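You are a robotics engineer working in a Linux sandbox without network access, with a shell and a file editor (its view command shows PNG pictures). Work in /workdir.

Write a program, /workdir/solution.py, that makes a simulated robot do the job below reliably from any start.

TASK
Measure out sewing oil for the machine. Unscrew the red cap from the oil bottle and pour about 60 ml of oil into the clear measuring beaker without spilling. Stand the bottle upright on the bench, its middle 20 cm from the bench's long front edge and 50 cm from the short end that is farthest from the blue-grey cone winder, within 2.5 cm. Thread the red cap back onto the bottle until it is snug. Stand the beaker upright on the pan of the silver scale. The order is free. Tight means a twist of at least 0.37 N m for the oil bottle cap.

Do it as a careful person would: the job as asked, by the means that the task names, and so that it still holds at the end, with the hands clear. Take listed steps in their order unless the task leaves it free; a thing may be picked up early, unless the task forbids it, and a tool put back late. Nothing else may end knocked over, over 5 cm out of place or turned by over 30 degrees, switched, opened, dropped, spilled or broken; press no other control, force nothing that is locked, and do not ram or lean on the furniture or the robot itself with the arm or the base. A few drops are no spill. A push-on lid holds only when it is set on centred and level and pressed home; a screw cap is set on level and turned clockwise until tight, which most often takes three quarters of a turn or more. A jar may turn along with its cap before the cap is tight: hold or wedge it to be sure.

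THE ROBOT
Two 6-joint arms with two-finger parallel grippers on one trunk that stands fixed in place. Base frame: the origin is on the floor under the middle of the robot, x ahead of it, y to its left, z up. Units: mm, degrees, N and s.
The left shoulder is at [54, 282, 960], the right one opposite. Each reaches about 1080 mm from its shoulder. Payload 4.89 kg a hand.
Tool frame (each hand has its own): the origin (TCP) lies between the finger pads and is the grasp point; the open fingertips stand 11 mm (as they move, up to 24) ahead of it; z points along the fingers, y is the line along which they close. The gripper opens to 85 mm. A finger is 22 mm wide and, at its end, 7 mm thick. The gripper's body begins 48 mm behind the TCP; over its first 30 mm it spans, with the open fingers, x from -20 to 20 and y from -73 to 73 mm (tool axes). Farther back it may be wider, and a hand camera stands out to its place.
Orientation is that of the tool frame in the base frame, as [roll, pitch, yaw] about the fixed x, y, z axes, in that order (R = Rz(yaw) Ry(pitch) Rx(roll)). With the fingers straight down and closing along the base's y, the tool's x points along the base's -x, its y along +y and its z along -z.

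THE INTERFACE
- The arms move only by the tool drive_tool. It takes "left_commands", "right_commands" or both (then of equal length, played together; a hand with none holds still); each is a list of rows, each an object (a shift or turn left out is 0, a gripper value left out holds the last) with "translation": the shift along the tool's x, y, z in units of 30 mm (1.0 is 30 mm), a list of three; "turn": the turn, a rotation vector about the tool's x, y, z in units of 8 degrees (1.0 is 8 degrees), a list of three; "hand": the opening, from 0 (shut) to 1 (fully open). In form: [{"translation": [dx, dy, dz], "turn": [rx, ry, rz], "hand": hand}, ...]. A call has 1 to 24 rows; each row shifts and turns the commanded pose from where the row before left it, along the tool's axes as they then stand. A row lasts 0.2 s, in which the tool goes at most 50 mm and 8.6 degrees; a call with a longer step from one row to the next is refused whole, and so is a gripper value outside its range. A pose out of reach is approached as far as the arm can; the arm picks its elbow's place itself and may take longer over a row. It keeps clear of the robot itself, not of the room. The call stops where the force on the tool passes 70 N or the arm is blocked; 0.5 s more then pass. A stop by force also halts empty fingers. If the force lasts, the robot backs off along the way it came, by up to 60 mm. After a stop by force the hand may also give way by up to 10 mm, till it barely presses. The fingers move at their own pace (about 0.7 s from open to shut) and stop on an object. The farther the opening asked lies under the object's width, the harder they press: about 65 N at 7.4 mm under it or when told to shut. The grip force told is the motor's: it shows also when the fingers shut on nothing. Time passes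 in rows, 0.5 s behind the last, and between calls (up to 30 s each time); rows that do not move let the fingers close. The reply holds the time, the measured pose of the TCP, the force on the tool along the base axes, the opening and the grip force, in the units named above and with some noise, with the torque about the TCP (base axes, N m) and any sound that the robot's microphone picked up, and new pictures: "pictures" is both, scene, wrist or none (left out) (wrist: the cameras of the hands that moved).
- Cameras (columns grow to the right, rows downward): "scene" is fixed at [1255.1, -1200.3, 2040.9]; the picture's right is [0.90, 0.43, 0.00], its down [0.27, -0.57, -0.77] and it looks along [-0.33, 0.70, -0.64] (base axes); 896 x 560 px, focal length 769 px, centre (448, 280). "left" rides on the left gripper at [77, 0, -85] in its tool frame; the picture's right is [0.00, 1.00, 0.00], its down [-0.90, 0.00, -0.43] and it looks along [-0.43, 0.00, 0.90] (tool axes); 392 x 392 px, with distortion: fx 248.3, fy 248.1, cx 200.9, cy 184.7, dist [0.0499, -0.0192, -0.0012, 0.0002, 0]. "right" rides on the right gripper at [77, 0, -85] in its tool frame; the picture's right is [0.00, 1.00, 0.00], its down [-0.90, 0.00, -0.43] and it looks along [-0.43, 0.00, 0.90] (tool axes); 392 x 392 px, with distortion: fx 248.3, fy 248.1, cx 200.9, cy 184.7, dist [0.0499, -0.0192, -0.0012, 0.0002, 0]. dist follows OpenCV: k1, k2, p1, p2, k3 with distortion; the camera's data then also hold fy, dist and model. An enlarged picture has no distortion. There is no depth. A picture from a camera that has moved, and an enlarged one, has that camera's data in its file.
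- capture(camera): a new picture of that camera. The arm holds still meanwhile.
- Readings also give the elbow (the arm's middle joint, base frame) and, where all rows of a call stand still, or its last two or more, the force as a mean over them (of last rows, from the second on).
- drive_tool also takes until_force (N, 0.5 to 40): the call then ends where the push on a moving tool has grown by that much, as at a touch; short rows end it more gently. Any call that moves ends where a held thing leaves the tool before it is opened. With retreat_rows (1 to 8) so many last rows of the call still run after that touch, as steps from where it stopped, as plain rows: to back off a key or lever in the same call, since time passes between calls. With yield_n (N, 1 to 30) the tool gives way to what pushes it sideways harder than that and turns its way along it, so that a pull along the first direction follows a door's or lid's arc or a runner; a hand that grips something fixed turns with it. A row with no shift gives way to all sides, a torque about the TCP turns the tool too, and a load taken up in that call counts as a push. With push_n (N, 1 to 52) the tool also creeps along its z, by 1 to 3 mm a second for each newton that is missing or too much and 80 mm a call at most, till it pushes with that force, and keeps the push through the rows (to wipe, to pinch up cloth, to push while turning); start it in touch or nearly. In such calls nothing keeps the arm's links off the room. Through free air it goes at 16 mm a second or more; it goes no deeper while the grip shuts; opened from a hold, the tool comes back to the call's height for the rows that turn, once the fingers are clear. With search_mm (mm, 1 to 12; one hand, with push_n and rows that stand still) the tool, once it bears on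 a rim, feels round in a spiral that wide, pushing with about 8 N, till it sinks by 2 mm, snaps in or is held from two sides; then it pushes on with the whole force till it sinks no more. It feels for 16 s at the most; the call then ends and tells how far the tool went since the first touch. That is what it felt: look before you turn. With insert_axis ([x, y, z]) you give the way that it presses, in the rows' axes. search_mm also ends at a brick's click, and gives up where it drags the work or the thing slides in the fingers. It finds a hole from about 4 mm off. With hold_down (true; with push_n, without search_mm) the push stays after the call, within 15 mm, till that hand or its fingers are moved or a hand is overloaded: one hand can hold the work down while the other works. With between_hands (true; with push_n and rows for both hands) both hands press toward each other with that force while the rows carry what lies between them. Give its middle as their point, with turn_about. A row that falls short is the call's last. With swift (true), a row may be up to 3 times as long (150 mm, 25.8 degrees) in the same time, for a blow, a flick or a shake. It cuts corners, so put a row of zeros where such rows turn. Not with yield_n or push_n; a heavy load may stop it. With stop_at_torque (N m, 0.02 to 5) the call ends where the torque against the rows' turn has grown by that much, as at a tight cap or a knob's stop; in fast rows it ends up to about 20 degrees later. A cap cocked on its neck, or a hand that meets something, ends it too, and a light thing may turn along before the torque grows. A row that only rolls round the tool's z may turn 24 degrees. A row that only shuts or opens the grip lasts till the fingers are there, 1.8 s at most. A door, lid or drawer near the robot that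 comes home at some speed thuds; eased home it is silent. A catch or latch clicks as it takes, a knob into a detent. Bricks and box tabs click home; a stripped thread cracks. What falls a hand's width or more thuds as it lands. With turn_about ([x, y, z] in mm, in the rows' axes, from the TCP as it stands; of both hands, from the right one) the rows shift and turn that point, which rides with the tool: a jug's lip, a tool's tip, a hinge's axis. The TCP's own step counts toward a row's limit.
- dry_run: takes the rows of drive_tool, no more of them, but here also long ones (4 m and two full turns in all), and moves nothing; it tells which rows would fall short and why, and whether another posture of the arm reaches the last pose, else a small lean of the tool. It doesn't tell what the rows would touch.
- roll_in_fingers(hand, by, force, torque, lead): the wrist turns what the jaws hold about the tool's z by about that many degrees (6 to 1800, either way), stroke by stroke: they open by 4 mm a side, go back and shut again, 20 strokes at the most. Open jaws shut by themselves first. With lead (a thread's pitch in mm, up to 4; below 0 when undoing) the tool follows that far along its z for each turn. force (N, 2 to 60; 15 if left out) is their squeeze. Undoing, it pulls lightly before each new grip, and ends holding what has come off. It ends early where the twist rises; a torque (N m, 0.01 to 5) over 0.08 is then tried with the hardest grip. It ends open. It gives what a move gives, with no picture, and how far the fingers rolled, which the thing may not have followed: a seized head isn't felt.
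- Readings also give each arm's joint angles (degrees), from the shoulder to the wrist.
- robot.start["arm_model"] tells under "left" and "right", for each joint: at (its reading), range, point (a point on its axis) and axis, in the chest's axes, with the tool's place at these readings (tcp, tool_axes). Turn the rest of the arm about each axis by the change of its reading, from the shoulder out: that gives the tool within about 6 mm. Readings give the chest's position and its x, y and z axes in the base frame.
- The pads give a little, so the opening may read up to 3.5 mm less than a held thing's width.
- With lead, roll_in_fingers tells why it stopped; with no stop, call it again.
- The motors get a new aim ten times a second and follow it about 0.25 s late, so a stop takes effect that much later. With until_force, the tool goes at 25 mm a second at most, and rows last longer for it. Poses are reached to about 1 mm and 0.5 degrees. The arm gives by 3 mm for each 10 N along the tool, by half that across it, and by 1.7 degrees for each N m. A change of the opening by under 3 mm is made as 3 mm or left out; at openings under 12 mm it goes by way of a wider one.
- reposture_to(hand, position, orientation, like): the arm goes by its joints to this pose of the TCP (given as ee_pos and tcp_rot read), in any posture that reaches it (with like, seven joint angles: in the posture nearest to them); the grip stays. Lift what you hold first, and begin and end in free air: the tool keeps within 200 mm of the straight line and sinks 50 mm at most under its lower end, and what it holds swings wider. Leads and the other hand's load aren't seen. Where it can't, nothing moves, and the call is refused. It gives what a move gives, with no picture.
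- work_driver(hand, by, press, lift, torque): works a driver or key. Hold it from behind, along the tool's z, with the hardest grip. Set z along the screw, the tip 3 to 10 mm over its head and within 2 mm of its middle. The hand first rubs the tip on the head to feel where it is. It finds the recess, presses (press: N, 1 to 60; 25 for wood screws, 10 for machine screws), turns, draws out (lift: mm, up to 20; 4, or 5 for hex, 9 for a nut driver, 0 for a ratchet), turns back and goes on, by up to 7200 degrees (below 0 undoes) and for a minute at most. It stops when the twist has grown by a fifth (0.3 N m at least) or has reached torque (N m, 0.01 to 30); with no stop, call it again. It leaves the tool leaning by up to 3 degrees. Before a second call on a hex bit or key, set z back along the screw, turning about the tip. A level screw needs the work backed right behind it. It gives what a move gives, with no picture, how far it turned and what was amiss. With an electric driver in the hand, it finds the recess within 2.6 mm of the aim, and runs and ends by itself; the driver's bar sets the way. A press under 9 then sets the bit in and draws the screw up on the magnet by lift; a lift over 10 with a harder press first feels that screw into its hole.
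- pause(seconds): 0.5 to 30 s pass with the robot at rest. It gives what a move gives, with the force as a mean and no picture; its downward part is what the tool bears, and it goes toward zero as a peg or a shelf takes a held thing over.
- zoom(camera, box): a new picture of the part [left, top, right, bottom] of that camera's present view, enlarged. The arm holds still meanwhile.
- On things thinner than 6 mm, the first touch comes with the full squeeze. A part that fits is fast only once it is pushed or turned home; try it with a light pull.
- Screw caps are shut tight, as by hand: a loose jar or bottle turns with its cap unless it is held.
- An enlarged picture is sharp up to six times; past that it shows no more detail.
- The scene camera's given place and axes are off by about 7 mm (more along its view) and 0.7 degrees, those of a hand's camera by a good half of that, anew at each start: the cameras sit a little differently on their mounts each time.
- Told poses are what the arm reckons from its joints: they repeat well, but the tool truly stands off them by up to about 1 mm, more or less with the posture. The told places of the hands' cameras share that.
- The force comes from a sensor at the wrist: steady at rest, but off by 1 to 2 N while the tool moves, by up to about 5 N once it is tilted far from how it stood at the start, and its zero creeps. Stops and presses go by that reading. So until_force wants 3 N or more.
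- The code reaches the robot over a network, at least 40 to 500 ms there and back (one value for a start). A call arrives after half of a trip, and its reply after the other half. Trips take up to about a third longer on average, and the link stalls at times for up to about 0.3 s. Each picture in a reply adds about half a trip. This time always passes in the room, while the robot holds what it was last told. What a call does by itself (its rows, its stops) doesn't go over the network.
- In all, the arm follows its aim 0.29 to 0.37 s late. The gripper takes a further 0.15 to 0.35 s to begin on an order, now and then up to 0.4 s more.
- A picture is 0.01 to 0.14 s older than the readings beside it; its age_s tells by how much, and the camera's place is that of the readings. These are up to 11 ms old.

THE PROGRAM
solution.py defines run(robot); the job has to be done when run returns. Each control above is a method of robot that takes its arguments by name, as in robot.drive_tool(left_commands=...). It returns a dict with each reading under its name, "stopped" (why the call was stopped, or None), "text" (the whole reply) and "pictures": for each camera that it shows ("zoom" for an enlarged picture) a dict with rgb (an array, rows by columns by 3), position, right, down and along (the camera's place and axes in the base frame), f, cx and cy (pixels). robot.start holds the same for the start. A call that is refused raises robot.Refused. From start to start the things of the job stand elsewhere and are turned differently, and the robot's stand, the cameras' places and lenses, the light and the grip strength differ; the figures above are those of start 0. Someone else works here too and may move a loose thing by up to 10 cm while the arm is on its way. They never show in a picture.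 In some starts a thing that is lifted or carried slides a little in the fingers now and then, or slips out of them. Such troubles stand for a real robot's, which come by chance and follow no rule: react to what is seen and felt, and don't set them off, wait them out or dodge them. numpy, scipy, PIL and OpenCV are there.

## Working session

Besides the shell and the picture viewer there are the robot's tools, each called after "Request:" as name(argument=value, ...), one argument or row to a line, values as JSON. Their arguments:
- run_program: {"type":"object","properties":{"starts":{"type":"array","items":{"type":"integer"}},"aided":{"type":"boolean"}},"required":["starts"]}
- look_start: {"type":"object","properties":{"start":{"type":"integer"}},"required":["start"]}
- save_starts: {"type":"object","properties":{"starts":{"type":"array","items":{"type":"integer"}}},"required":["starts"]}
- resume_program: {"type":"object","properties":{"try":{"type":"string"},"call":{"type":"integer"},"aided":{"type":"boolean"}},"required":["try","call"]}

Start 0 reads:
time_s: 0.0
left_ee_pos: [493.8, 266.2, 1220.9]
left_tcp_rot: [-180.0, 0.0, -179.8]
left_force: [0.0, 0.0, 0.0]
left_torque: [0.0, 0.0, 0.0]
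left_finger_gap: 85.1
left_gripper_force: 0.1
left_joint angles: [2.6, -5.9, 0.0, 84.1, 78.2, 90.0, 2.8]
left_elbow: [16.0, 415.1, 1383.0]
right_ee_pos: [530.9, -178.7, 1142.5]
right_tcp_rot: [-180.0, -0.1, -180.0]
right_force: [0.0, 0.0, 0.0]
right_torque: [0.0, 0.0, 0.0]
right_finger_gap: 85.1
right_gripper_force: 0.0
right_joint angles: [12.5, 2.7, 0.0, 87.3, 89.9, 90.0, 12.4]
right_elbow: [78.0, -409.0, 1385.1]
chest position: [-0.2, 0.0, 960.0]
chest axes: [[1.0, 0.0, 0.0], [0.0, 1.0, 0.0], [0.0, 0.0, 1.0]]
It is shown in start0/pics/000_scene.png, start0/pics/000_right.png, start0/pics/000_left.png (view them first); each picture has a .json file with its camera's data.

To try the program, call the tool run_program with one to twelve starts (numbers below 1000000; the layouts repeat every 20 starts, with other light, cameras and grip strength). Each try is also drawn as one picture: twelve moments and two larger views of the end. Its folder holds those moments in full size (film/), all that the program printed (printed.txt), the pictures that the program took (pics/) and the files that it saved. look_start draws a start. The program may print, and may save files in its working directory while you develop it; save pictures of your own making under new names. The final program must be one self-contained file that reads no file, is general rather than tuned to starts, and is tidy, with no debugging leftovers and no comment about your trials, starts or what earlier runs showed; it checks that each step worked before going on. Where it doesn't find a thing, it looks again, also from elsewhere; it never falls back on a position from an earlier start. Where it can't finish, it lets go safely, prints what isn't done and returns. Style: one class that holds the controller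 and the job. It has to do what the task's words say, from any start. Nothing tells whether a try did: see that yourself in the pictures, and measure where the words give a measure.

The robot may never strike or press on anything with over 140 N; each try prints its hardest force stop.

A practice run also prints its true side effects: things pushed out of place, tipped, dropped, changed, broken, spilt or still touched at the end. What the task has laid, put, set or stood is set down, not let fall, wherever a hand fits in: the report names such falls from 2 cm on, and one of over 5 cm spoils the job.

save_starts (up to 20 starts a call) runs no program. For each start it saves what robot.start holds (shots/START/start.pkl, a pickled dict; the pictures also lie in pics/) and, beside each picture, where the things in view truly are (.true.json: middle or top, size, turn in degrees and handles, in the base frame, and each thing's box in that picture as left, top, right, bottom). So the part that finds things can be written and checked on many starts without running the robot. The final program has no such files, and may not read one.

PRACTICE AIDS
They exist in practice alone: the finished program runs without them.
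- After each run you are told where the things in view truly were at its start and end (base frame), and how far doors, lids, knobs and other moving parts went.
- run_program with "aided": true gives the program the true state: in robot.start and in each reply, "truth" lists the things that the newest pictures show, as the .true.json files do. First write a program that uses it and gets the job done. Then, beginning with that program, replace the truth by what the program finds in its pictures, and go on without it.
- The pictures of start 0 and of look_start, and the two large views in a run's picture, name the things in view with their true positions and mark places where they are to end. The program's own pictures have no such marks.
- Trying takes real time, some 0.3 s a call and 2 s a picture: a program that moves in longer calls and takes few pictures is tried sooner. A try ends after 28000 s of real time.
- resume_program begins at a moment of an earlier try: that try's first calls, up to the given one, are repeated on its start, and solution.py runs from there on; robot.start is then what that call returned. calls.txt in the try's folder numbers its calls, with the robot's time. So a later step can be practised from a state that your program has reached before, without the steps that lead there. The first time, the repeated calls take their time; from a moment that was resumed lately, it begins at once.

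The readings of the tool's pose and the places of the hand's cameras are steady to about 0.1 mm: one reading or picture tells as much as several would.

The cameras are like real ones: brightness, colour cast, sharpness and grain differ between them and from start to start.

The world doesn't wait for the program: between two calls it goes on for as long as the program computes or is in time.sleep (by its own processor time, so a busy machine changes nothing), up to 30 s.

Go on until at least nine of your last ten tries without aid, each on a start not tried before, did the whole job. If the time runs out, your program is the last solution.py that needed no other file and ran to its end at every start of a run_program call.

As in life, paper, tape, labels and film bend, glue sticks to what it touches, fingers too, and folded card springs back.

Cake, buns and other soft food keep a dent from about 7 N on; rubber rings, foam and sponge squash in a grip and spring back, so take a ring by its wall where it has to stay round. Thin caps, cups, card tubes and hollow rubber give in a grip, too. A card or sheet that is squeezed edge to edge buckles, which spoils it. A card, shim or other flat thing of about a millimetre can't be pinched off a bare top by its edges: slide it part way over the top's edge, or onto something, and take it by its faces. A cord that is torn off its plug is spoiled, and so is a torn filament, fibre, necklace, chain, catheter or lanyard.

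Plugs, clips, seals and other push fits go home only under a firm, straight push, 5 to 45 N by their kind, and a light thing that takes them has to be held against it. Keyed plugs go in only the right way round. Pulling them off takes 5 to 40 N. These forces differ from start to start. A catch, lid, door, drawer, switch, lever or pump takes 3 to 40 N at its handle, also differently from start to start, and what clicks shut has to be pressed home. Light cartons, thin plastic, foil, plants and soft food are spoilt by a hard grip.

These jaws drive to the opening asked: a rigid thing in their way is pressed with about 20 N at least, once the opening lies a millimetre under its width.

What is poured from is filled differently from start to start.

```bash
cd /workdir && ls -laR . | head -50 && cat start0/pics/*.json && nproc && free -g && python3 -c "import cv2, scipy, numpy, sys; print(cv2.__version__, scipy.__version__, numpy.__version__, sys.version)"
```

```text
.:
total 16
drwxr-xr-x  4 agent agent 4096 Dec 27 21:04 .
drwxr-xr-x 22 root  root  4096 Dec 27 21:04 ..
drwxr-xr-x  2 agent agent 4096 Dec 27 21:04 pics
drwxr-xr-x  3 agent agent 4096 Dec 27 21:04 start0

./pics:
total 8
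drwxr-xr-x 2 agent agent 4096 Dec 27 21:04 .
drwxr-xr-x 4 agent agent 4096 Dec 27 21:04 ..

./start0:
total 12
drwxr-xr-x 3 agent agent 4096 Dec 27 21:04 .
drwxr-xr-x 4 agent agent 4096 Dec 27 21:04 ..
drwxr-xr-x 2 agent agent 4096 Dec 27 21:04 pics

./start0/pics:
total 1064
drwxr-xr-x 2 agent agent   4096 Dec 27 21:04 .
drwxr-xr-x 3 agent agent   4096 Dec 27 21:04 ..
-rw-r--r-- 1 agent agent    272 Jan  1  1970 000_left.json
-rw-r--r-- 1 agent agent 183804 Jan  1  1970 000_left.png
-rw-r--r-- 1 agent agent    270 Jan  1  1970 000_right.json
-rw-r--r-- 1 agent agent 213276 Jan  1  1970 000_right.png
-rw-r--r-- 1 agent agent    198 Jan  1  1970 000_scene.json
-rw-r--r-- 1 agent agent 664100 Jan  1  1970 000_scene.png
{"position": [416.9, 266.5, 1304.2], "right": [-0.0028, 1.0, 0.0006], "down": [0.9027, 0.0023, 0.4302], "along": [0.4302, 0.0017, -0.9027], "f": 248.3, "cx": 200.9, "cy": 184.7, "fy": 248.1, "dist": [0.0499, -0.0192, -0.0012, 0.0002, 0], "model": "radial", "age_s": 0.052}{"position": [454.3, -178.4, 1226.5], "right": [-0.0001, 1.0, 0.0003], "down": [0.9034, -0.0, 0.4289], "along": [0.4289, 0.0003, -0.9034], "f": 248.3, "cx": 200.9, "cy": 184.7, "fy": 248.1, "dist": [0.0499, -0.0192, -0.0012, 0.0002, 0], "model": "radial", "age_s": 0.05}{"position": [1255.1, -1200.3, 2040.9], "right": [0.9039, 0.4278, 0.0], "down": [0.2721, -0.5748, -0.7718], "along": [-0.3302, 0.6976, -0.6359], "f": 769.3, "cx": 448.0, "cy": 280.0, "age_s": 0.119}2
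               total        used        free      shared  buff/cache   available
Mem:               3           0           3           0           0           3
Swap:              0           0           0
4.12.0 1.16.1 2.3.5 3.13.15 (main, Aug  5 2026, 12:25:43) [GCC 15.3.0]
```

View /workdir/start0/pics/000_scene.png

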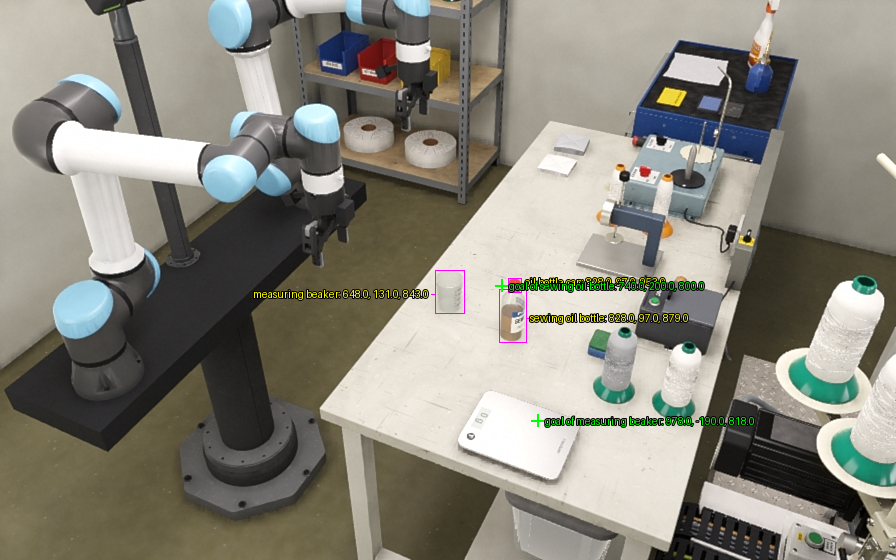

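View /workdir/start0/pics/000_right.png

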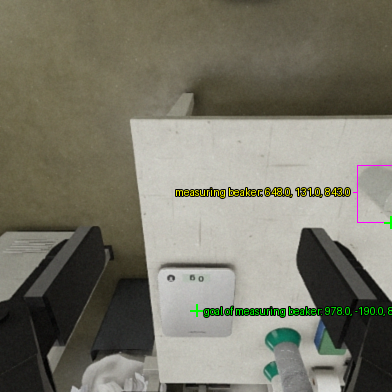

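View /workdir/start0/pics/000_left.png

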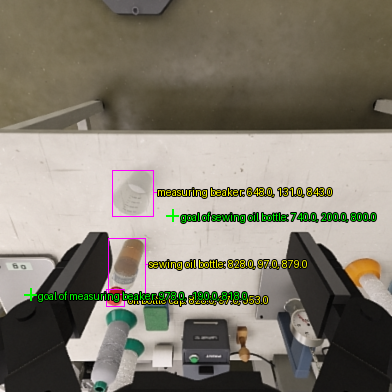

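Request:
save_starts(
  starts=[0,1,2,3,4,5,6,7,8,9,10,11,12,13,14,15,16,17,18,19],
)

```text
shots/0: start.pkl, pics/000_scene.true.json, pics/000_right.true.json, pics/000_left.true.json
shots/1: start.pkl, pics/000_scene.true.json, pics/000_right.true.json, pics/000_left.true.json
shots/2: start.pkl, pics/000_scene.true.json, pics/000_right.true.json, pics/000_left.true.json
shots/3: start.pkl, pics/000_scene.true.json, pics/000_right.true.json, pics/000_left.true.json
shots/4: start.pkl, pics/000_scene.true.json, pics/000_right.true.json, pics/000_left.true.json
shots/5: start.pkl, pics/000_scene.true.json, pics/000_right.true.json, pics/000_left.true.json
shots/6: start.pkl, pics/000_scene.true.json, pics/000_right.true.json, pics/000_left.true.json
shots/7: start.pkl, pics/000_scene.true.json, pics/000_right.true.json, pics/000_left.true.json
shots/8: start.pkl, pics/000_scene.true.json, pics/000_right.true.json, pics/000_left.true.json
shots/9: start.pkl, pics/000_scene.true.json, pics/000_right.true.json, pics/000_left.true.json
shots/10: start.pkl, pics/000_scene.true.json, pics/000_right.true.json, pics/000_left.true.json
shots/11: start.pkl, pics/000_scene.true.json, pics/000_right.true.json, pics/000_left.true.json
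shots/12: start.pkl, pics/000_scene.true.json, pics/000_right.true.json, pics/000_left.true.json
shots/13: start.pkl, pics/000_scene.true.json, pics/000_right.true.json, pics/000_left.true.json
shots/14: start.pkl, pics/000_scene.true.json, pics/000_right.true.json, pics/000_left.true.json
shots/15: start.pkl, pics/000_scene.true.json, pics/000_right.true.json, pics/000_left.true.json
shots/16: start.pkl, pics/000_scene.true.json, pics/000_right.true.json, pics/000_left.true.json
shots/17: start.pkl, pics/000_scene.true.json, pics/000_right.true.json, pics/000_left.true.json
shots/18: start.pkl, pics/000_scene.true.json, pics/000_right.true.json, pics/000_left.true.json
shots/19: start.pkl, pics/000_scene.true.json, pics/000_right.true.json, pics/000_left.true.json
```

```bash
cd /workdir && ls -R shots/0; cat shots/0/pics/*.true.json; python3 -c "
import pickle
s=pickle.load(open('shots/0/start.pkl','rb'))
for k,v in s.items():
    if k=='pictures':
        for c,p in v.items():
            print(c,{a:(b if a!='rgb' else b.shape) for a,b in p.items()})
    else: print(repr(k),v)
"
```

```text
shots/0:
pics
start.pkl

shots/0/pics:
000_left.json
000_left.png
000_left.true.json
000_right.json
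000_right.png
000_right.true.json
000_scene.json
000_scene.png
000_scene.true.json
{"time_s": 0.0, "things": [{"name": "sewing oil bottle", "centre": [828.0, 97.0, 879.0], "size": [56.0, 56.0, 158.0], "yaw": 103.0, "tilt": 0, "foot_top_z": [800.0, 958.0], "box": [108, 238, 145, 294]}, {"name": "measuring beaker", "centre": [648.0, 131.0, 843.0], "size": [70.0, 68.0, 85.0], "yaw": 72.0, "tilt": 0, "foot_top_z": [800.0, 885.0], "box": [112, 170, 153, 216]}, {"name": "work bench top", "top": [770.0, 450.0, 800.0], "size": [1440.0, 420.0], "yaw": -90.0}, {"name": "bench scale pan", "top": [978.0, -190.0, 818.0], "size": [146.0, 140.0], "yaw": -90.0}, {"name": "oil bottle cap", "centre": [828.0, 97.0, 953.0], "size": [30.0, 30.0, 16.0], "yaw": 103.0, "tilt": 0, "foot_top_z": [945.0, 961.0], "box": [106, 289, 124, 306]}]}{"time_s": 0.0, "things": [{"name": "sewing oil bottle", "centre": [828.0, 97.0, 879.0], "size": [56.0, 56.0, 158.0], "yaw": 103.0, "tilt": 0, "foot_top_z": [800.0, 958.0]}, {"name": "measuring beaker", "centre": [648.0, 131.0, 843.0], "size": [70.0, 68.0, 85.0], "yaw": 72.0, "tilt": 0, "foot_top_z": [800.0, 885.0], "box": [357, 165, 410, 222]}, {"name": "work bench top", "top": [770.0, 450.0, 800.0], "size": [1440.0, 420.0], "yaw": -90.0}, {"name": "bench scale pan", "top": [978.0, -190.0, 818.0], "size": [146.0, 140.0], "yaw": -90.0}, {"name": "oil bottle cap", "centre": [828.0, 97.0, 953.0], "size": [30.0, 30.0, 16.0], "yaw": 103.0, "tilt": 0, "foot_top_z": [945.0, 961.0]}]}{"time_s": 0.0, "things": [{"name": "sewing oil bottle", "centre": [828.0, 97.0, 879.0], "size": [56.0, 56.0, 158.0], "yaw": 103.0, "tilt": 0, "foot_top_z": [800.0, 958.0], "box": [499, 289, 526, 342]}, {"name": "measuring beaker", "centre": [648.0, 131.0, 843.0], "size": [70.0, 68.0, 85.0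], "yaw": 72.0, "tilt": 0, "foot_top_z": [800.0, 885.0], "box": [435, 270, 464, 313]}, {"name": "work bench top", "top": [770.0, 450.0, 800.0], "size": [1440.0, 420.0], "yaw": -90.0}, {"name": "bench scale pan", "top": [978.0, -190.0, 818.0], "size": [146.0, 140.0], "yaw": -90.0}, {"name": "oil bottle cap", "centre": [828.0, 97.0, 953.0], "size": [30.0, 30.0, 16.0], "yaw": 103.0, "tilt": 0, "foot_top_z": [945.0, 961.0], "box": [508, 278, 521, 292]}]}'stopped' None
'text' time_s: 0.0
left_ee_pos: [493.8, 266.2, 1220.9]
left_tcp_rot: [-180.0, 0.0, -179.8]
left_force: [0.0, 0.0, 0.0]
left_torque: [0.0, 0.0, 0.0]
left_finger_gap: 85.1
left_gripper_force: 0.1
left_joint angles: [2.6, -5.9, 0.0, 84.1, 78.2, 90.0, 2.8]
left_elbow: [16.0, 415.1, 1383.0]
right_ee_pos: [530.9, -178.7, 1142.5]
right_tcp_rot: [-180.0, -0.1, -180.0]
right_force: [0.0, 0.0, 0.0]
right_torque: [0.0, 0.0, 0.0]
right_finger_gap: 85.1
right_gripper_force: 0.0
right_joint angles: [12.5, 2.7, 0.0, 87.3, 89.9, 90.0, 12.4]
right_elbow: [78.0, -409.0, 1385.1]
chest position: [-0.2, 0.0, 960.0]
chest axes: [[1.0, 0.0, 0.0], [0.0, 1.0, 0.0], [0.0, 0.0, 1.0]]
'time_s' 0.0
'left_ee_pos' [493.8, 266.2, 1220.9]
'left_tcp_rot' [-180.0, 0.0, -179.8]
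'left_force' [0.0, 0.0, 0.0]
'left_torque' [0.0, 0.0, 0.0]
'left_finger_gap' 85.1
'left_gripper_force' 0.1
'left_joint angles' [2.6, -5.9, 0.0, 84.1, 78.2, 90.0, 2.8]
'left_elbow' [16.0, 415.1, 1383.0]
'right_ee_pos' [530.9, -178.7, 1142.5]
'right_tcp_rot' [-180.0, -0.1, -180.0]
'right_force' [0.0, 0.0, 0.0]
'right_torque' [0.0, 0.0, 0.0]
'right_finger_gap' 85.1
'right_gripper_force' 0.0
'right_joint angles' [12.5, 2.7, 0.0, 87.3, 89.9, 90.0, 12.4]
'right_elbow' [78.0, -409.0, 1385.1]
'chest position' [-0.2, 0.0, 960.0]
'chest axes' [[1.0, 0.0, 0.0], [0.0, 1.0, 0.0], [0.0, 0.0, 1.0]]
scene {'position': array([ 1255.1, -1200.3,  2040.9]), 'right': array([0.9039, 0.4278, 0.    ]), 'down': array([ 0.2721, -0.5748, -0.7718]), 'along': array([-0.3302,  0.6976, -0.6359]), 'f': 769.3, 'cx': 448.0, 'cy': 280.0, 'age_s': 0.119, 'rgb': (560, 896, 3)}
right {'position': array([ 454.3, -178.4, 1226.5]), 'right': array([-1.e-04,  1.e+00,  3.e-04]), 'down': array([ 0.9034, -0.    ,  0.4289]), 'along': array([ 4.289e-01,  3.000e-04, -9.034e-01]), 'f': 248.3, 'cx': 200.9, 'cy': 184.7, 'fy': 248.1, 'dist': array([ 0.0499, -0.0192, -0.0012,  0.0002,  0.    ]), 'model': 'radial', 'age_s': 0.05, 'rgb': (392, 392, 3)}
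left {'position': array([ 416.9,  266.5, 1304.2]), 'right': array([-2.8e-03,  1.0e+00,  6.0e-04]), 'down': array([0.9027, 0.0023, 0.4302]), 'along': array([ 0.4302,  0.0017, -0.9027]), 'f': 248.3, 'cx': 200.9, 'cy': 184.7, 'fy': 248.1, 'dist': array([ 0.0499, -0.0192, -0.0012,  0.0002,  0.    ]), 'model': 'radial', 'age_s': 0.052, 'rgb': (392, 392, 3)}
'arm_model' {'left': {'at': [2.6, -5.87, 0.0, 84.07, 78.21, 90.02, 2.79], 'range': [[-170.0, 170.0], [-95.0, 112.0], [0.0, 0.0], [2.0, 164.0], [-66.0, 273.0], [-170.0, 170.0], [-175.0, 175.0]], 'point': [[60.0, 420.0, 0.0], [53.7, 282.1, 0.0], [53.7, 282.1, 0.0], [16.3, 415.0, 422.8], [399.6, 397.6, 502.9], [393.8, 270.7, 502.9], [493.7, 266.2, 403.0]], 'axis': [[0.0, 0.0, -1.0], [0.0454, 0.999, 0.0], [0.0, 0.0, 0.0], [0.0454, 0.999, 0.0], [-0.0454, -0.999, 0.0], [0.999, -0.0454, 0.0001], [-0.0001, -0.0003, 1.0]], 'slides': [False, False, False, False, False, False, False], 'tcp': [493.7, 266.2, 260.9], 'tool_axes': [[-1.0, -0.0033, -0.0001], [-0.0033, 1.0, 0.0003], [0.0001, 0.0003, -1.0]]}, 'right': {'at': [12.47, 2.74, 0.0, 87.28, 89.94, 90.0, 12.45], 'range': [[-170.0, 170.0], [-95.0, 112.0], [0.0, 0.0], [2.0, 164.0], [-66.0, 273.0], [-170.0, 170.0], [-175.0, 175.0]], 'point': [[60.0, -420.0, 0.0], [30.2, -285.3, 0.0], [30.2, -285.3, 0.0], [78.4, -408.8, 424.5], [461.1, -324.1, 424.4], [433.7, -200.1, 424.4], [531.2, -178.6, 324.2]], 'axis': [[0.0, 0.0, 1.0], [-0.2159, 0.9764, 0.0], [0.0, 0.0, 0.0], [-0.2159, 0.9764, 0.0], [0.2159, -0.9764, 0.0], [-0.9764, -0.2159, 0.0015], [-0.0014, -0.0003, -1.0]], 'slides': [False, False, False, False, False, False, False], 'tcp': [531.0, -178.6, 182.2], 'tool_axes': [[-1.0, -0.0004, 0.0014], [-0.0004, 1.0, -0.0003], [-0.0014, -0.0003, -1.0]]}}
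```

```bash
cd /workdir && mkdir -p dev && cat > dev/mont.py <<'E'
import pickle, json, numpy as np, cv2
for s in range(20):
    st=pickle.load(open(f'shots/{s}/start.pkl','rb'))
    t=json.load(open(f'shots/{s}/pics/000_scene.true.json'))
    print(s, st['left_ee_pos'], st['left_tcp_rot'], st['right_ee_pos'], st['right_tcp_rot'], st['chest position'], st['pictures']['scene']['position'], st['pictures']['scene']['f'])
    for th in t['things']:
        print('    ',{k:v for k,v in th.items() if k not in('box','tilt')})
for g in range(5):
    ims=[]
    for s in range(4*g,4*g+4):
        st=pickle.load(open(f'shots/{s}/start.pkl','rb'))
        im=st['pictures']['scene']['rgb'][:,:,::-1].copy()
        cv2.putText(im,str(s),(10,30),0,1,(0,0,255),2)
        ims.append(im)
    cv2.imwrite(f'dev/m{g}.png',np.vstack([np.hstack(ims[:2]),np.hstack(ims[2:])]))
E
python3 dev/mont.py
```

```text
0 [493.8, 266.2, 1220.9] [-180.0, 0.0, -179.8] [530.9, -178.7, 1142.5] [-180.0, -0.1, -180.0] [-0.2, 0.0, 960.0] [ 1255.1 -1200.3  2040.9] 769.3
     {'name': 'sewing oil bottle', 'centre': [828.0, 97.0, 879.0], 'size': [56.0, 56.0, 158.0], 'yaw': 103.0, 'foot_top_z': [800.0, 958.0]}
     {'name': 'measuring beaker', 'centre': [648.0, 131.0, 843.0], 'size': [70.0, 68.0, 85.0], 'yaw': 72.0, 'foot_top_z': [800.0, 885.0]}
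     {'name': 'work bench top', 'top': [770.0, 450.0, 800.0], 'size': [1440.0, 420.0], 'yaw': -90.0}
     {'name': 'bench scale pan', 'top': [978.0, -190.0, 818.0], 'size': [146.0, 140.0], 'yaw': -90.0}
     {'name': 'oil bottle cap', 'centre': [828.0, 97.0, 953.0], 'size': [30.0, 30.0, 16.0], 'yaw': 103.0, 'foot_top_z': [945.0, 961.0]}
1 [537.7, 278.8, 1205.8] [-180.0, 0.0, 180.0] [618.8, -223.3, 1125.7] [180.0, 0.0, 180.0] [-0.0, -0.2, 959.9] [1261.7 -530.2 1468.7] 526.2
     {'name': 'sewing oil bottle', 'centre': [775.0, 145.0, 879.0], 'size': [56.0, 56.0, 158.0], 'yaw': 91.0, 'foot_top_z': [800.0, 958.0]}
     {'name': 'measuring beaker', 'centre': [869.0, 170.0, 843.0], 'size': [70.0, 68.0, 85.0], 'yaw': -123.0, 'foot_top_z': [800.0, 885.0]}
     {'name': 'work bench top', 'top': [770.0, 500.0, 800.0], 'size': [1440.0, 420.0], 'yaw': -90.0}
     {'name': 'bench scale pan', 'top': [978.0, -140.0, 818.0], 'size': [146.0, 140.0], 'yaw': -90.0}
     {'name': 'oil bottle cap', 'centre': [775.0, 145.0, 953.0], 'size': [30.0, 30.0, 16.0], 'yaw': 91.0, 'foot_top_z': [945.0, 961.0]}
     {'name': 'bench scale tare button', 'centre': [874.0, -195.0, 819.0], 'handles': [[874.0, -195.0, 821.0]], 'moves': 'slides', 'axis': [0.0, 0.0, -1.0], 'now': -0.0, 'shut_open': [0.0, 2.0]}
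2 [623.6, 303.7, 1143.4] [-180.0, 0.0, -180.0] [457.8, -122.7, 1202.5] [-179.9, 0.0, -179.8] [-0.2, 0.1, 960.0] [1348.8 -194.8 1524. ] 585.9
     {'name': 'sewing oil bottle', 'centre': [655.0, 162.0, 879.0], 'size': [56.0, 56.0, 158.0], 'yaw': -51.0, 'foot_top_z': [800.0, 958.0]}
     {'name': 'measuring beaker', 'centre': [637.0, -45.0, 843.0], 'size': [70.0, 68.0, 85.0], 'yaw': 102.0, 'foot_top_z': [800.0, 885.0]}
     {'name': 'work bench top', 'top': [670.0, 500.0, 800.0], 'size': [1440.0, 420.0], 'yaw': -90.0}
     {'name': 'bench scale pan', 'top': [878.0, -140.0, 818.0], 'size': [146.0, 140.0], 'yaw': -90.0}
     {'name': 'oil bottle cap', 'centre': [655.0, 162.0, 953.0], 'size': [30.0, 30.0, 16.0], 'yaw': -51.0, 'foot_top_z': [945.0, 961.0]}
     {'name': 'gauge plunger', 'centre': [860.0, 550.0, 983.0], 'handles': [[860.0, 550.0, 1056.0]], 'moves': 'slides', 'axis': [0.0, 0.0, 1.0], 'now': 49.8, 'shut_open': [0.0, 50.0]}
     {'name': 'thickness gauge needle', 'centre': [826.0, 547.0, 935.0], 'moves': 'turns', 'axis': [1.0, 0.0, 0.0], 'pivot': [828.0, 550.0, 940.0], 'now': 298.8, 'shut_open': [-5.0, 305.0]}
3 [503.6, 245.8, 1214.5] [180.0, 0.0, -180.0] [456.7, -127.5, 1204.5] [-180.0, 0.1, -179.8] [-0.1, -0.1, 959.9] [ 958.2  707.1 1467. ] 769.3
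     {'name': 'sewing oil bottle', 'centre': [803.0, 59.0, 879.0], 'size': [56.0, 56.0, 158.0], 'yaw': 8.0, 'foot_top_z': [800.0, 958.0]}
     {'name': 'measuring beaker', 'centre': [706.0, -13.0, 843.0], 'size': [70.0, 68.0, 85.0], 'yaw': 132.0, 'foot_top_z': [800.0, 885.0]}
     {'name': 'work bench top', 'top': [720.0, 450.0, 800.0], 'size': [1440.0, 420.0], 'yaw': -90.0}
     {'name': 'bench scale pan', 'top': [928.0, -190.0, 818.0], 'size': [146.0, 140.0], 'yaw': -90.0}
     {'name': 'oil bottle cap', 'centre': [803.0, 59.0, 953.0], 'size': [30.0, 30.0, 16.0], 'yaw': 8.0, 'foot_top_z': [945.0, 961.0]}
4 [522.0, 204.6, 1158.7] [180.0, 0.0, -180.0] [443.2, -169.4, 1215.1] [-180.0, 0.1, 180.0] [-0.1, 0.1, 960.1] [1290.6 -859.  1728.7] 769.3
     {'name': 'sewing oil bottle', 'centre': [778.0, 126.0, 879.0], 'size': [56.0, 56.0, 158.0], 'yaw': 28.0, 'foot_top_z': [800.0, 958.0]}
     {'name': 'measuring beaker', 'centre': [551.0, -236.0, 843.0], 'size': [70.0, 68.0, 85.0], 'yaw': 137.0, 'foot_top_z': [800.0, 885.0]}
     {'name': 'work bench top', 'top': [720.0, 450.0, 800.0], 'size': [1440.0, 420.0], 'yaw': -90.0}
     {'name': 'bench scale pan', 'top': [928.0, -190.0, 818.0], 'size': [146.0, 140.0], 'yaw': -90.0}
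     {'name': 'oil bottle cap', 'centre': [778.0, 126.0, 953.0], 'size': [30.0, 30.0, 16.0], 'yaw': 28.0, 'foot_top_z': [945.0, 961.0]}
5 [606.4, 367.2, 1165.5] [-180.0, 0.0, 180.0] [622.9, -284.8, 1129.3] [-180.0, 0.0, 179.9] [0.0, -0.1, 959.9] [ 792.6 -715.4 1522.3] 682.9
     {'name': 'sewing oil bottle', 'centre': [892.0, 126.0, 879.0], 'size': [56.0, 56.0, 158.0], 'yaw': 179.0, 'foot_top_z': [800.0, 958.0]}
     {'name': 'measuring beaker', 'centre': [926.0, -23.0, 843.0], 'size': [70.0, 68.0, 85.0], 'yaw': -137.0, 'foot_top_z': [800.0, 885.0]}
     {'name': 'work bench top', 'top': [770.0, 450.0, 800.0], 'size': [1440.0, 420.0], 'yaw': -90.0}
     {'name': 'bench scale pan', 'top': [978.0, -190.0, 818.0], 'size': [146.0, 140.0], 'yaw': -90.0}
     {'name': 'bench scale tare button', 'centre': [874.0, -245.0, 819.0], 'handles': [[874.0, -245.0, 821.0]], 'moves': 'slides', 'axis': [0.0, 0.0, -1.0], 'now': -0.0, 'shut_open': [0.0, 2.0]}
     {'name': 'thickness gauge needle', 'centre': [926.0, 497.0, 935.0], 'moves': 'turns', 'axis': [1.0, 0.0, 0.0], 'pivot': [928.0, 500.0, 940.0], 'now': 298.8, 'shut_open': [-5.0, 305.0]}
     {'name': 'gauge plunger', 'centre': [960.0, 500.0, 983.0], 'handles': [[960.0, 500.0, 1056.0]], 'moves': 'slides', 'axis': [0.0, 0.0, 1.0], 'now': 49.8, 'shut_open': [0.0, 50.0]}
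     {'name': 'oil bottle cap', 'centre': [892.0, 126.0, 953.0], 'size': [30.0, 30.0, 16.0], 'yaw': 179.0, 'foot_top_z': [945.0, 961.0]}
6 [521.8, 204.2, 1129.7] [-180.0, 0.1, 180.0] [520.7, -207.6, 1126.7] [-180.0, 0.2, -180.0] [-0.1, 0.1, 960.0] [1083.8  652.3 1488.4] 769.3
     {'name': 'sewing oil bottle', 'centre': [867.0, 59.0, 879.0], 'size': [56.0, 56.0, 158.0], 'yaw': -96.0, 'foot_top_z': [800.0, 958.0]}
     {'name': 'measuring beaker', 'centre': [653.0, -172.0, 843.0], 'size': [70.0, 68.0, 85.0], 'yaw': 154.0, 'foot_top_z': [800.0, 885.0]}
     {'name': 'work bench top', 'top': [770.0, 450.0, 800.0], 'size': [1440.0, 420.0], 'yaw': -90.0}
     {'name': 'bench scale pan', 'top': [978.0, -190.0, 818.0], 'size': [146.0, 140.0], 'yaw': -90.0}
     {'name': 'oil bottle cap', 'centre': [867.0, 59.0, 953.0], 'size': [30.0, 30.0, 16.0], 'yaw': -96.0, 'foot_top_z': [945.0, 961.0]}
7 [527.6, 342.9, 1184.4] [-180.0, 0.0, 180.0] [469.3, -68.2, 1142.3] [-180.0, 0.0, -180.0] [-0.0, -0.0, 960.1] [1199.  -449.5 1524.8] 529.1
     {'name': 'sewing oil bottle', 'centre': [791.0, 164.0, 879.0], 'size': [56.0, 56.0, 158.0], 'yaw': -57.0, 'foot_top_z': [800.0, 958.0]}
     {'name': 'measuring beaker', 'centre': [516.0, 130.0, 843.0], 'size': [70.0, 68.0, 85.0], 'yaw': -179.0, 'foot_top_z': [800.0, 885.0]}
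     {'name': 'work bench top', 'top': [670.0, 500.0, 800.0], 'size': [1440.0, 420.0], 'yaw': -90.0}
     {'name': 'bench scale pan', 'top': [878.0, -140.0, 818.0], 'size': [146.0, 140.0], 'yaw': -90.0}
     {'name': 'oil bottle cap', 'centre': [791.0, 164.0, 953.0], 'size': [30.0, 30.0, 16.0], 'yaw': -57.0, 'foot_top_z': [945.0, 961.0]}
     {'name': 'gauge plunger', 'centre': [860.0, 550.0, 983.0], 'handles': [[860.0, 550.0, 1056.0]], 'moves': 'slides', 'axis': [0.0, 0.0, 1.0], 'now': 49.8, 'shut_open': [0.0, 50.0]}
8 [522.1, 203.1, 1163.5] [-180.0, 0.1, 179.9] [453.8, -139.8, 1224.3] [-180.0, 0.2, 179.9] [0.1, -0.1, 960.0] [1071.3 -686.9 1517.3] 563.9
     {'name': 'sewing oil bottle', 'centre': [816.0, 56.0, 879.0], 'size': [56.0, 56.0, 158.0], 'yaw': 90.0, 'foot_top_z': [800.0, 958.0]}
     {'name': 'measuring beaker', 'centre': [663.0, 65.0, 843.0], 'size': [70.0, 68.0, 85.0], 'yaw': 22.0, 'foot_top_z': [800.0, 885.0]}
     {'name': 'work bench top', 'top': [770.0, 450.0, 800.0], 'size': [1440.0, 420.0], 'yaw': -90.0}
     {'name': 'bench scale pan', 'top': [978.0, -190.0, 818.0], 'size': [146.0, 140.0], 'yaw': -90.0}
     {'name': 'oil bottle cap', 'centre': [816.0, 56.0, 953.0], 'size': [30.0, 30.0, 16.0], 'yaw': 90.0, 'foot_top_z': [945.0, 961.0]}
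9 [440.9, 176.2, 1223.4] [-180.0, 0.1, -179.9] [534.1, -169.8, 1173.5] [180.0, 0.0, 180.0] [-0.2, 0.1, 960.0] [1260.8 -895.5 1741.8] 737.7
     {'name': 'sewing oil bottle', 'centre': [853.0, 109.0, 879.0], 'size': [56.0, 56.0, 158.0], 'yaw': 27.0, 'foot_top_z': [800.0, 958.0]}
     {'name': 'measuring beaker', 'centre': [639.0, -49.0, 843.0], 'size': [70.0, 68.0, 85.0], 'yaw': -5.0, 'foot_top_z': [800.0, 885.0]}
     {'name': 'work bench top', 'top': [770.0, 450.0, 800.0], 'size': [1440.0, 420.0], 'yaw': -90.0}
     {'name': 'bench scale pan', 'top': [978.0, -190.0, 818.0], 'size': [146.0, 140.0], 'yaw': -90.0}
10 [530.7, 180.9, 1137.0] [-180.0, 0.1, -180.0] [511.3, -229.3, 1126.9] [179.9, 0.1, 180.0] [-0.2, 0.1, 960.0] [ 921.5 -891.2 1865.1] 769.3
     {'name': 'sewing oil bottle', 'centre': [766.0, 66.0, 879.0], 'size': [56.0, 56.0, 158.0], 'yaw': -5.0, 'foot_top_z': [800.0, 958.0]}
     {'name': 'measuring beaker', 'centre': [669.0, -264.0, 843.0], 'size': [70.0, 68.0, 85.0], 'yaw': 147.0, 'foot_top_z': [800.0, 885.0]}
     {'name': 'work bench top', 'top': [720.0, 450.0, 800.0], 'size': [1440.0, 420.0], 'yaw': -90.0}
     {'name': 'bench scale pan', 'top': [928.0, -190.0, 818.0], 'size': [146.0, 140.0], 'yaw': -90.0}
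     {'name': 'oil bottle cap', 'centre': [766.0, 66.0, 953.0], 'size': [30.0, 30.0, 16.0], 'yaw': -5.0, 'foot_top_z': [945.0, 961.0]}
     {'name': 'bench scale tare button', 'centre': [824.0, -245.0, 819.0], 'handles': [[824.0, -245.0, 821.0]], 'moves': 'slides', 'axis': [0.0, 0.0, -1.0], 'now': -0.0, 'shut_open': [0.0, 2.0]}
11 [590.7, 381.4, 1142.4] [-180.0, -0.1, 180.0] [460.5, -113.9, 1168.0] [-180.0, 0.1, 180.0] [0.1, -0.1, 959.9] [ 965.6  632.3 1698.6] 769.3
     {'name': 'sewing oil bottle', 'centre': [713.0, 102.0, 879.0], 'size': [56.0, 56.0, 158.0], 'yaw': 160.0, 'foot_top_z': [800.0, 958.0]}
     {'name': 'measuring beaker', 'centre': [827.0, 53.0, 843.0], 'size': [70.0, 68.0, 85.0], 'yaw': 99.0, 'foot_top_z': [800.0, 885.0]}
     {'name': 'work bench top', 'top': [720.0, 450.0, 800.0], 'size': [1440.0, 420.0], 'yaw': -90.0}
     {'name': 'bench scale pan', 'top': [928.0, -190.0, 818.0], 'size': [146.0, 140.0], 'yaw': -90.0}
     {'name': 'oil bottle cap', 'centre': [713.0, 102.0, 953.0], 'size': [30.0, 30.0, 16.0], 'yaw': 160.0, 'foot_top_z': [945.0, 961.0]}
     {'name': 'thickness gauge needle', 'centre': [876.0, 497.0, 935.0], 'moves': 'turns', 'axis': [1.0, 0.0, 0.0], 'pivot': [878.0, 500.0, 940.0], 'now': 298.8, 'shut_open': [-5.0, 305.0]}
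     {'name': 'gauge plunger', 'centre': [910.0, 500.0, 983.0], 'handles': [[910.0, 500.0, 1056.0]], 'moves': 'slides', 'axis': [0.0, 0.0, 1.0], 'now': 49.8, 'shut_open': [0.0, 50.0]}
12 [521.1, 206.3, 1121.7] [-180.0, 0.0, 180.0] [574.8, -294.4, 1164.9] [-180.0, 0.0, 179.9] [-0.1, -0.0, 960.0] [1012.7  642.7 1497.5] 769.3
     {'name': 'sewing oil bottle', 'centre': [841.0, 22.0, 879.0], 'size': [56.0, 56.0, 158.0], 'yaw': 115.0, 'foot_top_z': [800.0, 958.0]}
     {'name': 'measuring beaker', 'centre': [604.0, -210.0, 843.0], 'size': [70.0, 68.0, 85.0], 'yaw': -133.0, 'foot_top_z': [800.0, 885.0]}
     {'name': 'work bench top', 'top': [720.0, 400.0, 800.0], 'size': [1440.0, 420.0], 'yaw': -90.0}
     {'name': 'bench scale pan', 'top': [928.0, -240.0, 818.0], 'size': [146.0, 140.0], 'yaw': -90.0}
     {'name': 'oil bottle cap', 'centre': [841.0, 22.0, 953.0], 'size': [30.0, 30.0, 16.0], 'yaw': 115.0, 'foot_top_z': [945.0, 961.0]}
     {'name': 'bench scale tare button', 'centre': [824.0, -295.0, 819.0], 'handles': [[824.0, -295.0, 821.0]], 'moves': 'slides', 'axis': [0.0, 0.0, -1.0], 'now': -0.0, 'shut_open': [0.0, 2.0]}
13 [521.0, 207.1, 1123.1] [-180.0, 0.0, -180.0] [567.8, -219.8, 1146.8] [180.0, -0.1, -180.0] [-0.1, -0.2, 960.0] [ 941.   484.2 1698.9] 769.3
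     {'name': 'sewing oil bottle', 'centre': [786.0, 82.0, 879.0], 'size': [56.0, 56.0, 158.0], 'yaw': -136.0, 'foot_top_z': [800.0, 958.0]}
     {'name': 'measuring beaker', 'centre': [909.0, 39.0, 843.0], 'size': [70.0, 68.0, 85.0], 'yaw': -81.0, 'foot_top_z': [800.0, 885.0]}
     {'name': 'bench scale pan', 'top': [978.0, -190.0, 818.0], 'size': [146.0, 140.0], 'yaw': -90.0}
     {'name': 'oil bottle cap', 'centre': [786.0, 82.0, 953.0], 'size': [30.0, 30.0, 16.0], 'yaw': -136.0, 'foot_top_z': [945.0, 961.0]}
     {'name': 'bench scale tare button', 'centre': [874.0, -245.0, 819.0], 'handles': [[874.0, -245.0, 821.0]], 'moves': 'slides', 'axis': [0.0, 0.0, -1.0], 'now': -0.0, 'shut_open': [0.0, 2.0]}
14 [500.0, 252.9, 1220.0] [-180.0, 0.0, 180.0] [544.3, -136.4, 1159.5] [-180.0, 0.0, 179.8] [-0.0, 0.0, 959.9] [1233.7  926.2 1598.6] 769.3
     {'name': 'sewing oil bottle', 'centre': [679.0, 183.0, 879.0], 'size': [56.0, 56.0, 158.0], 'yaw': -127.0, 'foot_top_z': [800.0, 958.0]}
     {'name': 'measuring beaker', 'centre': [734.0, 65.0, 843.0], 'size': [70.0, 68.0, 85.0], 'yaw': -163.0, 'foot_top_z': [800.0, 885.0]}
     {'name': 'work bench top', 'top': [670.0, 500.0, 800.0], 'size': [1440.0, 420.0], 'yaw': -90.0}
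     {'name': 'bench scale pan', 'top': [878.0, -140.0, 818.0], 'size': [146.0, 140.0], 'yaw': -90.0}
     {'name': 'oil bottle cap', 'centre': [679.0, 183.0, 953.0], 'size': [30.0, 30.0, 16.0], 'yaw': -127.0, 'foot_top_z': [945.0, 961.0]}
     {'name': 'bench scale tare button', 'centre': [774.0, -195.0, 819.0], 'handles': [[774.0, -195.0, 821.0]], 'moves': 'slides', 'axis': [0.0, 0.0, -1.0], 'now': -0.0, 'shut_open': [0.0, 2.0]}
15 [502.3, 248.7, 1194.8] [-179.9, 0.0, -180.0] [444.4, -165.2, 1211.8] [180.0, 0.1, -180.0] [-0.1, -0.1, 960.2] [ 857.   516.4 1713.8] 769.3
     {'name': 'sewing oil bottle', 'centre': [731.0, 77.0, 879.0], 'size': [56.0, 56.0, 158.0], 'yaw': -71.0, 'foot_top_z': [800.0, 958.0]}
     {'name': 'measuring beaker', 'centre': [838.0, -14.0, 843.0], 'size': [70.0, 68.0, 85.0], 'yaw': 160.0, 'foot_top_z': [800.0, 885.0]}
     {'name': 'work bench top', 'top': [720.0, 400.0, 800.0], 'size': [1440.0, 420.0], 'yaw': -90.0}
     {'name': 'bench scale pan', 'top': [928.0, -240.0, 818.0], 'size': [146.0, 140.0], 'yaw': -90.0}
     {'name': 'oil bottle cap', 'centre': [731.0, 77.0, 953.0], 'size': [30.0, 30.0, 16.0], 'yaw': -71.0, 'foot_top_z': [945.0, 961.0]}
16 [570.9, 218.5, 1151.7] [-180.0, 0.0, -180.0] [449.2, -152.3, 1219.0] [-180.0, 0.1, -180.0] [0.0, 0.1, 960.1] [1109.7  671.8 1944.1] 769.3
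     {'name': 'sewing oil bottle', 'centre': [786.0, 76.0, 879.0], 'size': [56.0, 56.0, 158.0], 'yaw': -179.0, 'foot_top_z': [800.0, 958.0]}
     {'name': 'measuring beaker', 'centre': [536.0, -108.0, 843.0], 'size': [70.0, 68.0, 85.0], 'yaw': -137.0, 'foot_top_z': [800.0, 885.0]}
     {'name': 'work bench top', 'top': [670.0, 450.0, 800.0], 'size': [1440.0, 420.0], 'yaw': -90.0}
     {'name': 'bench scale pan', 'top': [878.0, -190.0, 818.0], 'size': [146.0, 140.0], 'yaw': -90.0}
     {'name': 'oil bottle cap', 'centre': [786.0, 76.0, 953.0], 'size': [30.0, 30.0, 16.0], 'yaw': -179.0, 'foot_top_z': [945.0, 961.0]}
     {'name': 'thickness gauge needle', 'centre': [826.0, 497.0, 935.0], 'moves': 'turns', 'axis': [1.0, 0.0, 0.0], 'pivot': [828.0, 500.0, 940.0], 'now': 298.8, 'shut_open': [-5.0, 305.0]}
     {'name': 'gauge plunger', 'centre': [860.0, 500.0, 983.0], 'handles': [[860.0, 500.0, 1056.0]], 'moves': 'slides', 'axis': [0.0, 0.0, 1.0], 'now': 49.8, 'shut_open': [0.0, 50.0]}
17 [503.9, 246.2, 1154.7] [179.9, 0.0, -180.0] [522.7, -203.0, 1183.1] [180.0, 0.0, -180.0] [-0.1, 0.0, 960.1] [ 644.2 -695.6 1633.6] 716.7
     {'name': 'sewing oil bottle', 'centre': [705.0, 102.0, 879.0], 'size': [56.0, 56.0, 158.0], 'yaw': 74.0, 'foot_top_z': [800.0, 958.0]}
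     {'name': 'measuring beaker', 'centre': [564.0, -199.0, 843.0], 'size': [70.0, 68.0, 85.0], 'yaw': 171.0, 'foot_top_z': [800.0, 885.0]}
     {'name': 'work bench top', 'top': [720.0, 450.0, 800.0], 'size': [1440.0, 420.0], 'yaw': -90.0}
     {'name': 'bench scale pan', 'top': [928.0, -190.0, 818.0], 'size': [146.0, 140.0], 'yaw': -90.0}
     {'name': 'oil bottle cap', 'centre': [705.0, 102.0, 953.0], 'size': [30.0, 30.0, 16.0], 'yaw': 74.0, 'foot_top_z': [945.0, 961.0]}
18 [573.4, 323.6, 1180.5] [-180.0, -0.1, -180.0] [565.7, -235.9, 1129.1] [180.0, 0.0, 180.0] [-0.0, 0.0, 959.9] [1145.4 -483.3 1537.7] 539.4
     {'name': 'sewing oil bottle', 'centre': [714.0, 154.0, 879.0], 'size': [56.0, 56.0, 158.0], 'yaw': -32.0, 'foot_top_z': [800.0, 958.0]}
     {'name': 'measuring beaker', 'centre': [663.0, -25.0, 843.0], 'size': [70.0, 68.0, 85.0], 'yaw': -73.0, 'foot_top_z': [800.0, 885.0]}
     {'name': 'work bench top', 'top': [670.0, 500.0, 800.0], 'size': [1440.0, 420.0], 'yaw': -90.0}
     {'name': 'bench scale pan', 'top': [878.0, -140.0, 818.0], 'size': [146.0, 140.0], 'yaw': -90.0}
     {'name': 'oil bottle cap', 'centre': [714.0, 154.0, 953.0], 'size': [30.0, 30.0, 16.0], 'yaw': -32.0, 'foot_top_z': [945.0, 961.0]}
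     {'name': 'bench scale tare button', 'centre': [774.0, -195.0, 819.0], 'handles': [[774.0, -195.0, 821.0]], 'moves': 'slides', 'axis': [0.0, 0.0, -1.0], 'now': -0.0, 'shut_open': [0.0, 2.0]}
     {'name': 'gauge plunger', 'centre': [860.0, 550.0, 983.0], 'handles': [[860.0, 550.0, 1056.0]], 'moves': 'slides', 'axis': [0.0, 0.0, 1.0], 'now': 49.8, 'shut_open': [0.0, 50.0]}
     {'name': 'bench scale', 'centre': [860.0, -140.0, 809.0], 'size': [170.0, 220.0, 18.0], 'yaw': -90.0, 'foot_top_z': [800.0, 818.0]}
19 [502.6, 374.2, 1126.2] [-179.9, -0.1, -180.0] [539.4, -152.5, 1136.7] [-180.0, 0.1, 180.0] [0.1, 0.2, 960.0] [1348.5  876.7 1761.8] 769.3
     {'name': 'sewing oil bottle', 'centre': [720.0, 120.0, 879.0], 'size': [56.0, 56.0, 158.0], 'yaw': -90.0, 'foot_top_z': [800.0, 958.0]}
     {'name': 'measuring beaker', 'centre': [600.0, 172.0, 843.0], 'size': [70.0, 68.0, 85.0], 'yaw': 50.0, 'foot_top_z': [800.0, 885.0]}
     {'name': 'work bench top', 'top': [720.0, 450.0, 800.0], 'size': [1440.0, 420.0], 'yaw': -90.0}
     {'name': 'bench scale pan', 'top': [928.0, -190.0, 818.0], 'size': [146.0, 140.0], 'yaw': -90.0}
     {'name': 'oil bottle cap', 'centre': [720.0, 120.0, 953.0], 'size': [30.0, 30.0, 16.0], 'yaw': -90.0, 'foot_top_z': [945.0, 961.0]}
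     {'name': 'bench scale tare button', 'centre': [824.0, -245.0, 819.0], 'handles': [[824.0, -245.0, 821.0]], 'moves': 'slides', 'axis': [0.0, 0.0, -1.0], 'now': -0.0, 'shut_open': [0.0, 2.0]}
     {'name': 'thickness gauge needle', 'centre': [876.0, 497.0, 935.0], 'moves': 'turns', 'axis': [1.0, 0.0, 0.0], 'pivot': [878.0, 500.0, 940.0], 'now': 298.8, 'shut_open': [-5.0, 305.0]}
     {'name': 'gauge plunger', 'centre': [910.0, 500.0, 983.0], 'handles': [[910.0, 500.0, 1056.0]], 'moves': 'slides', 'axis': [0.0, 0.0, 1.0], 'now': 49.8, 'shut_open': [0.0, 50.0]}
```

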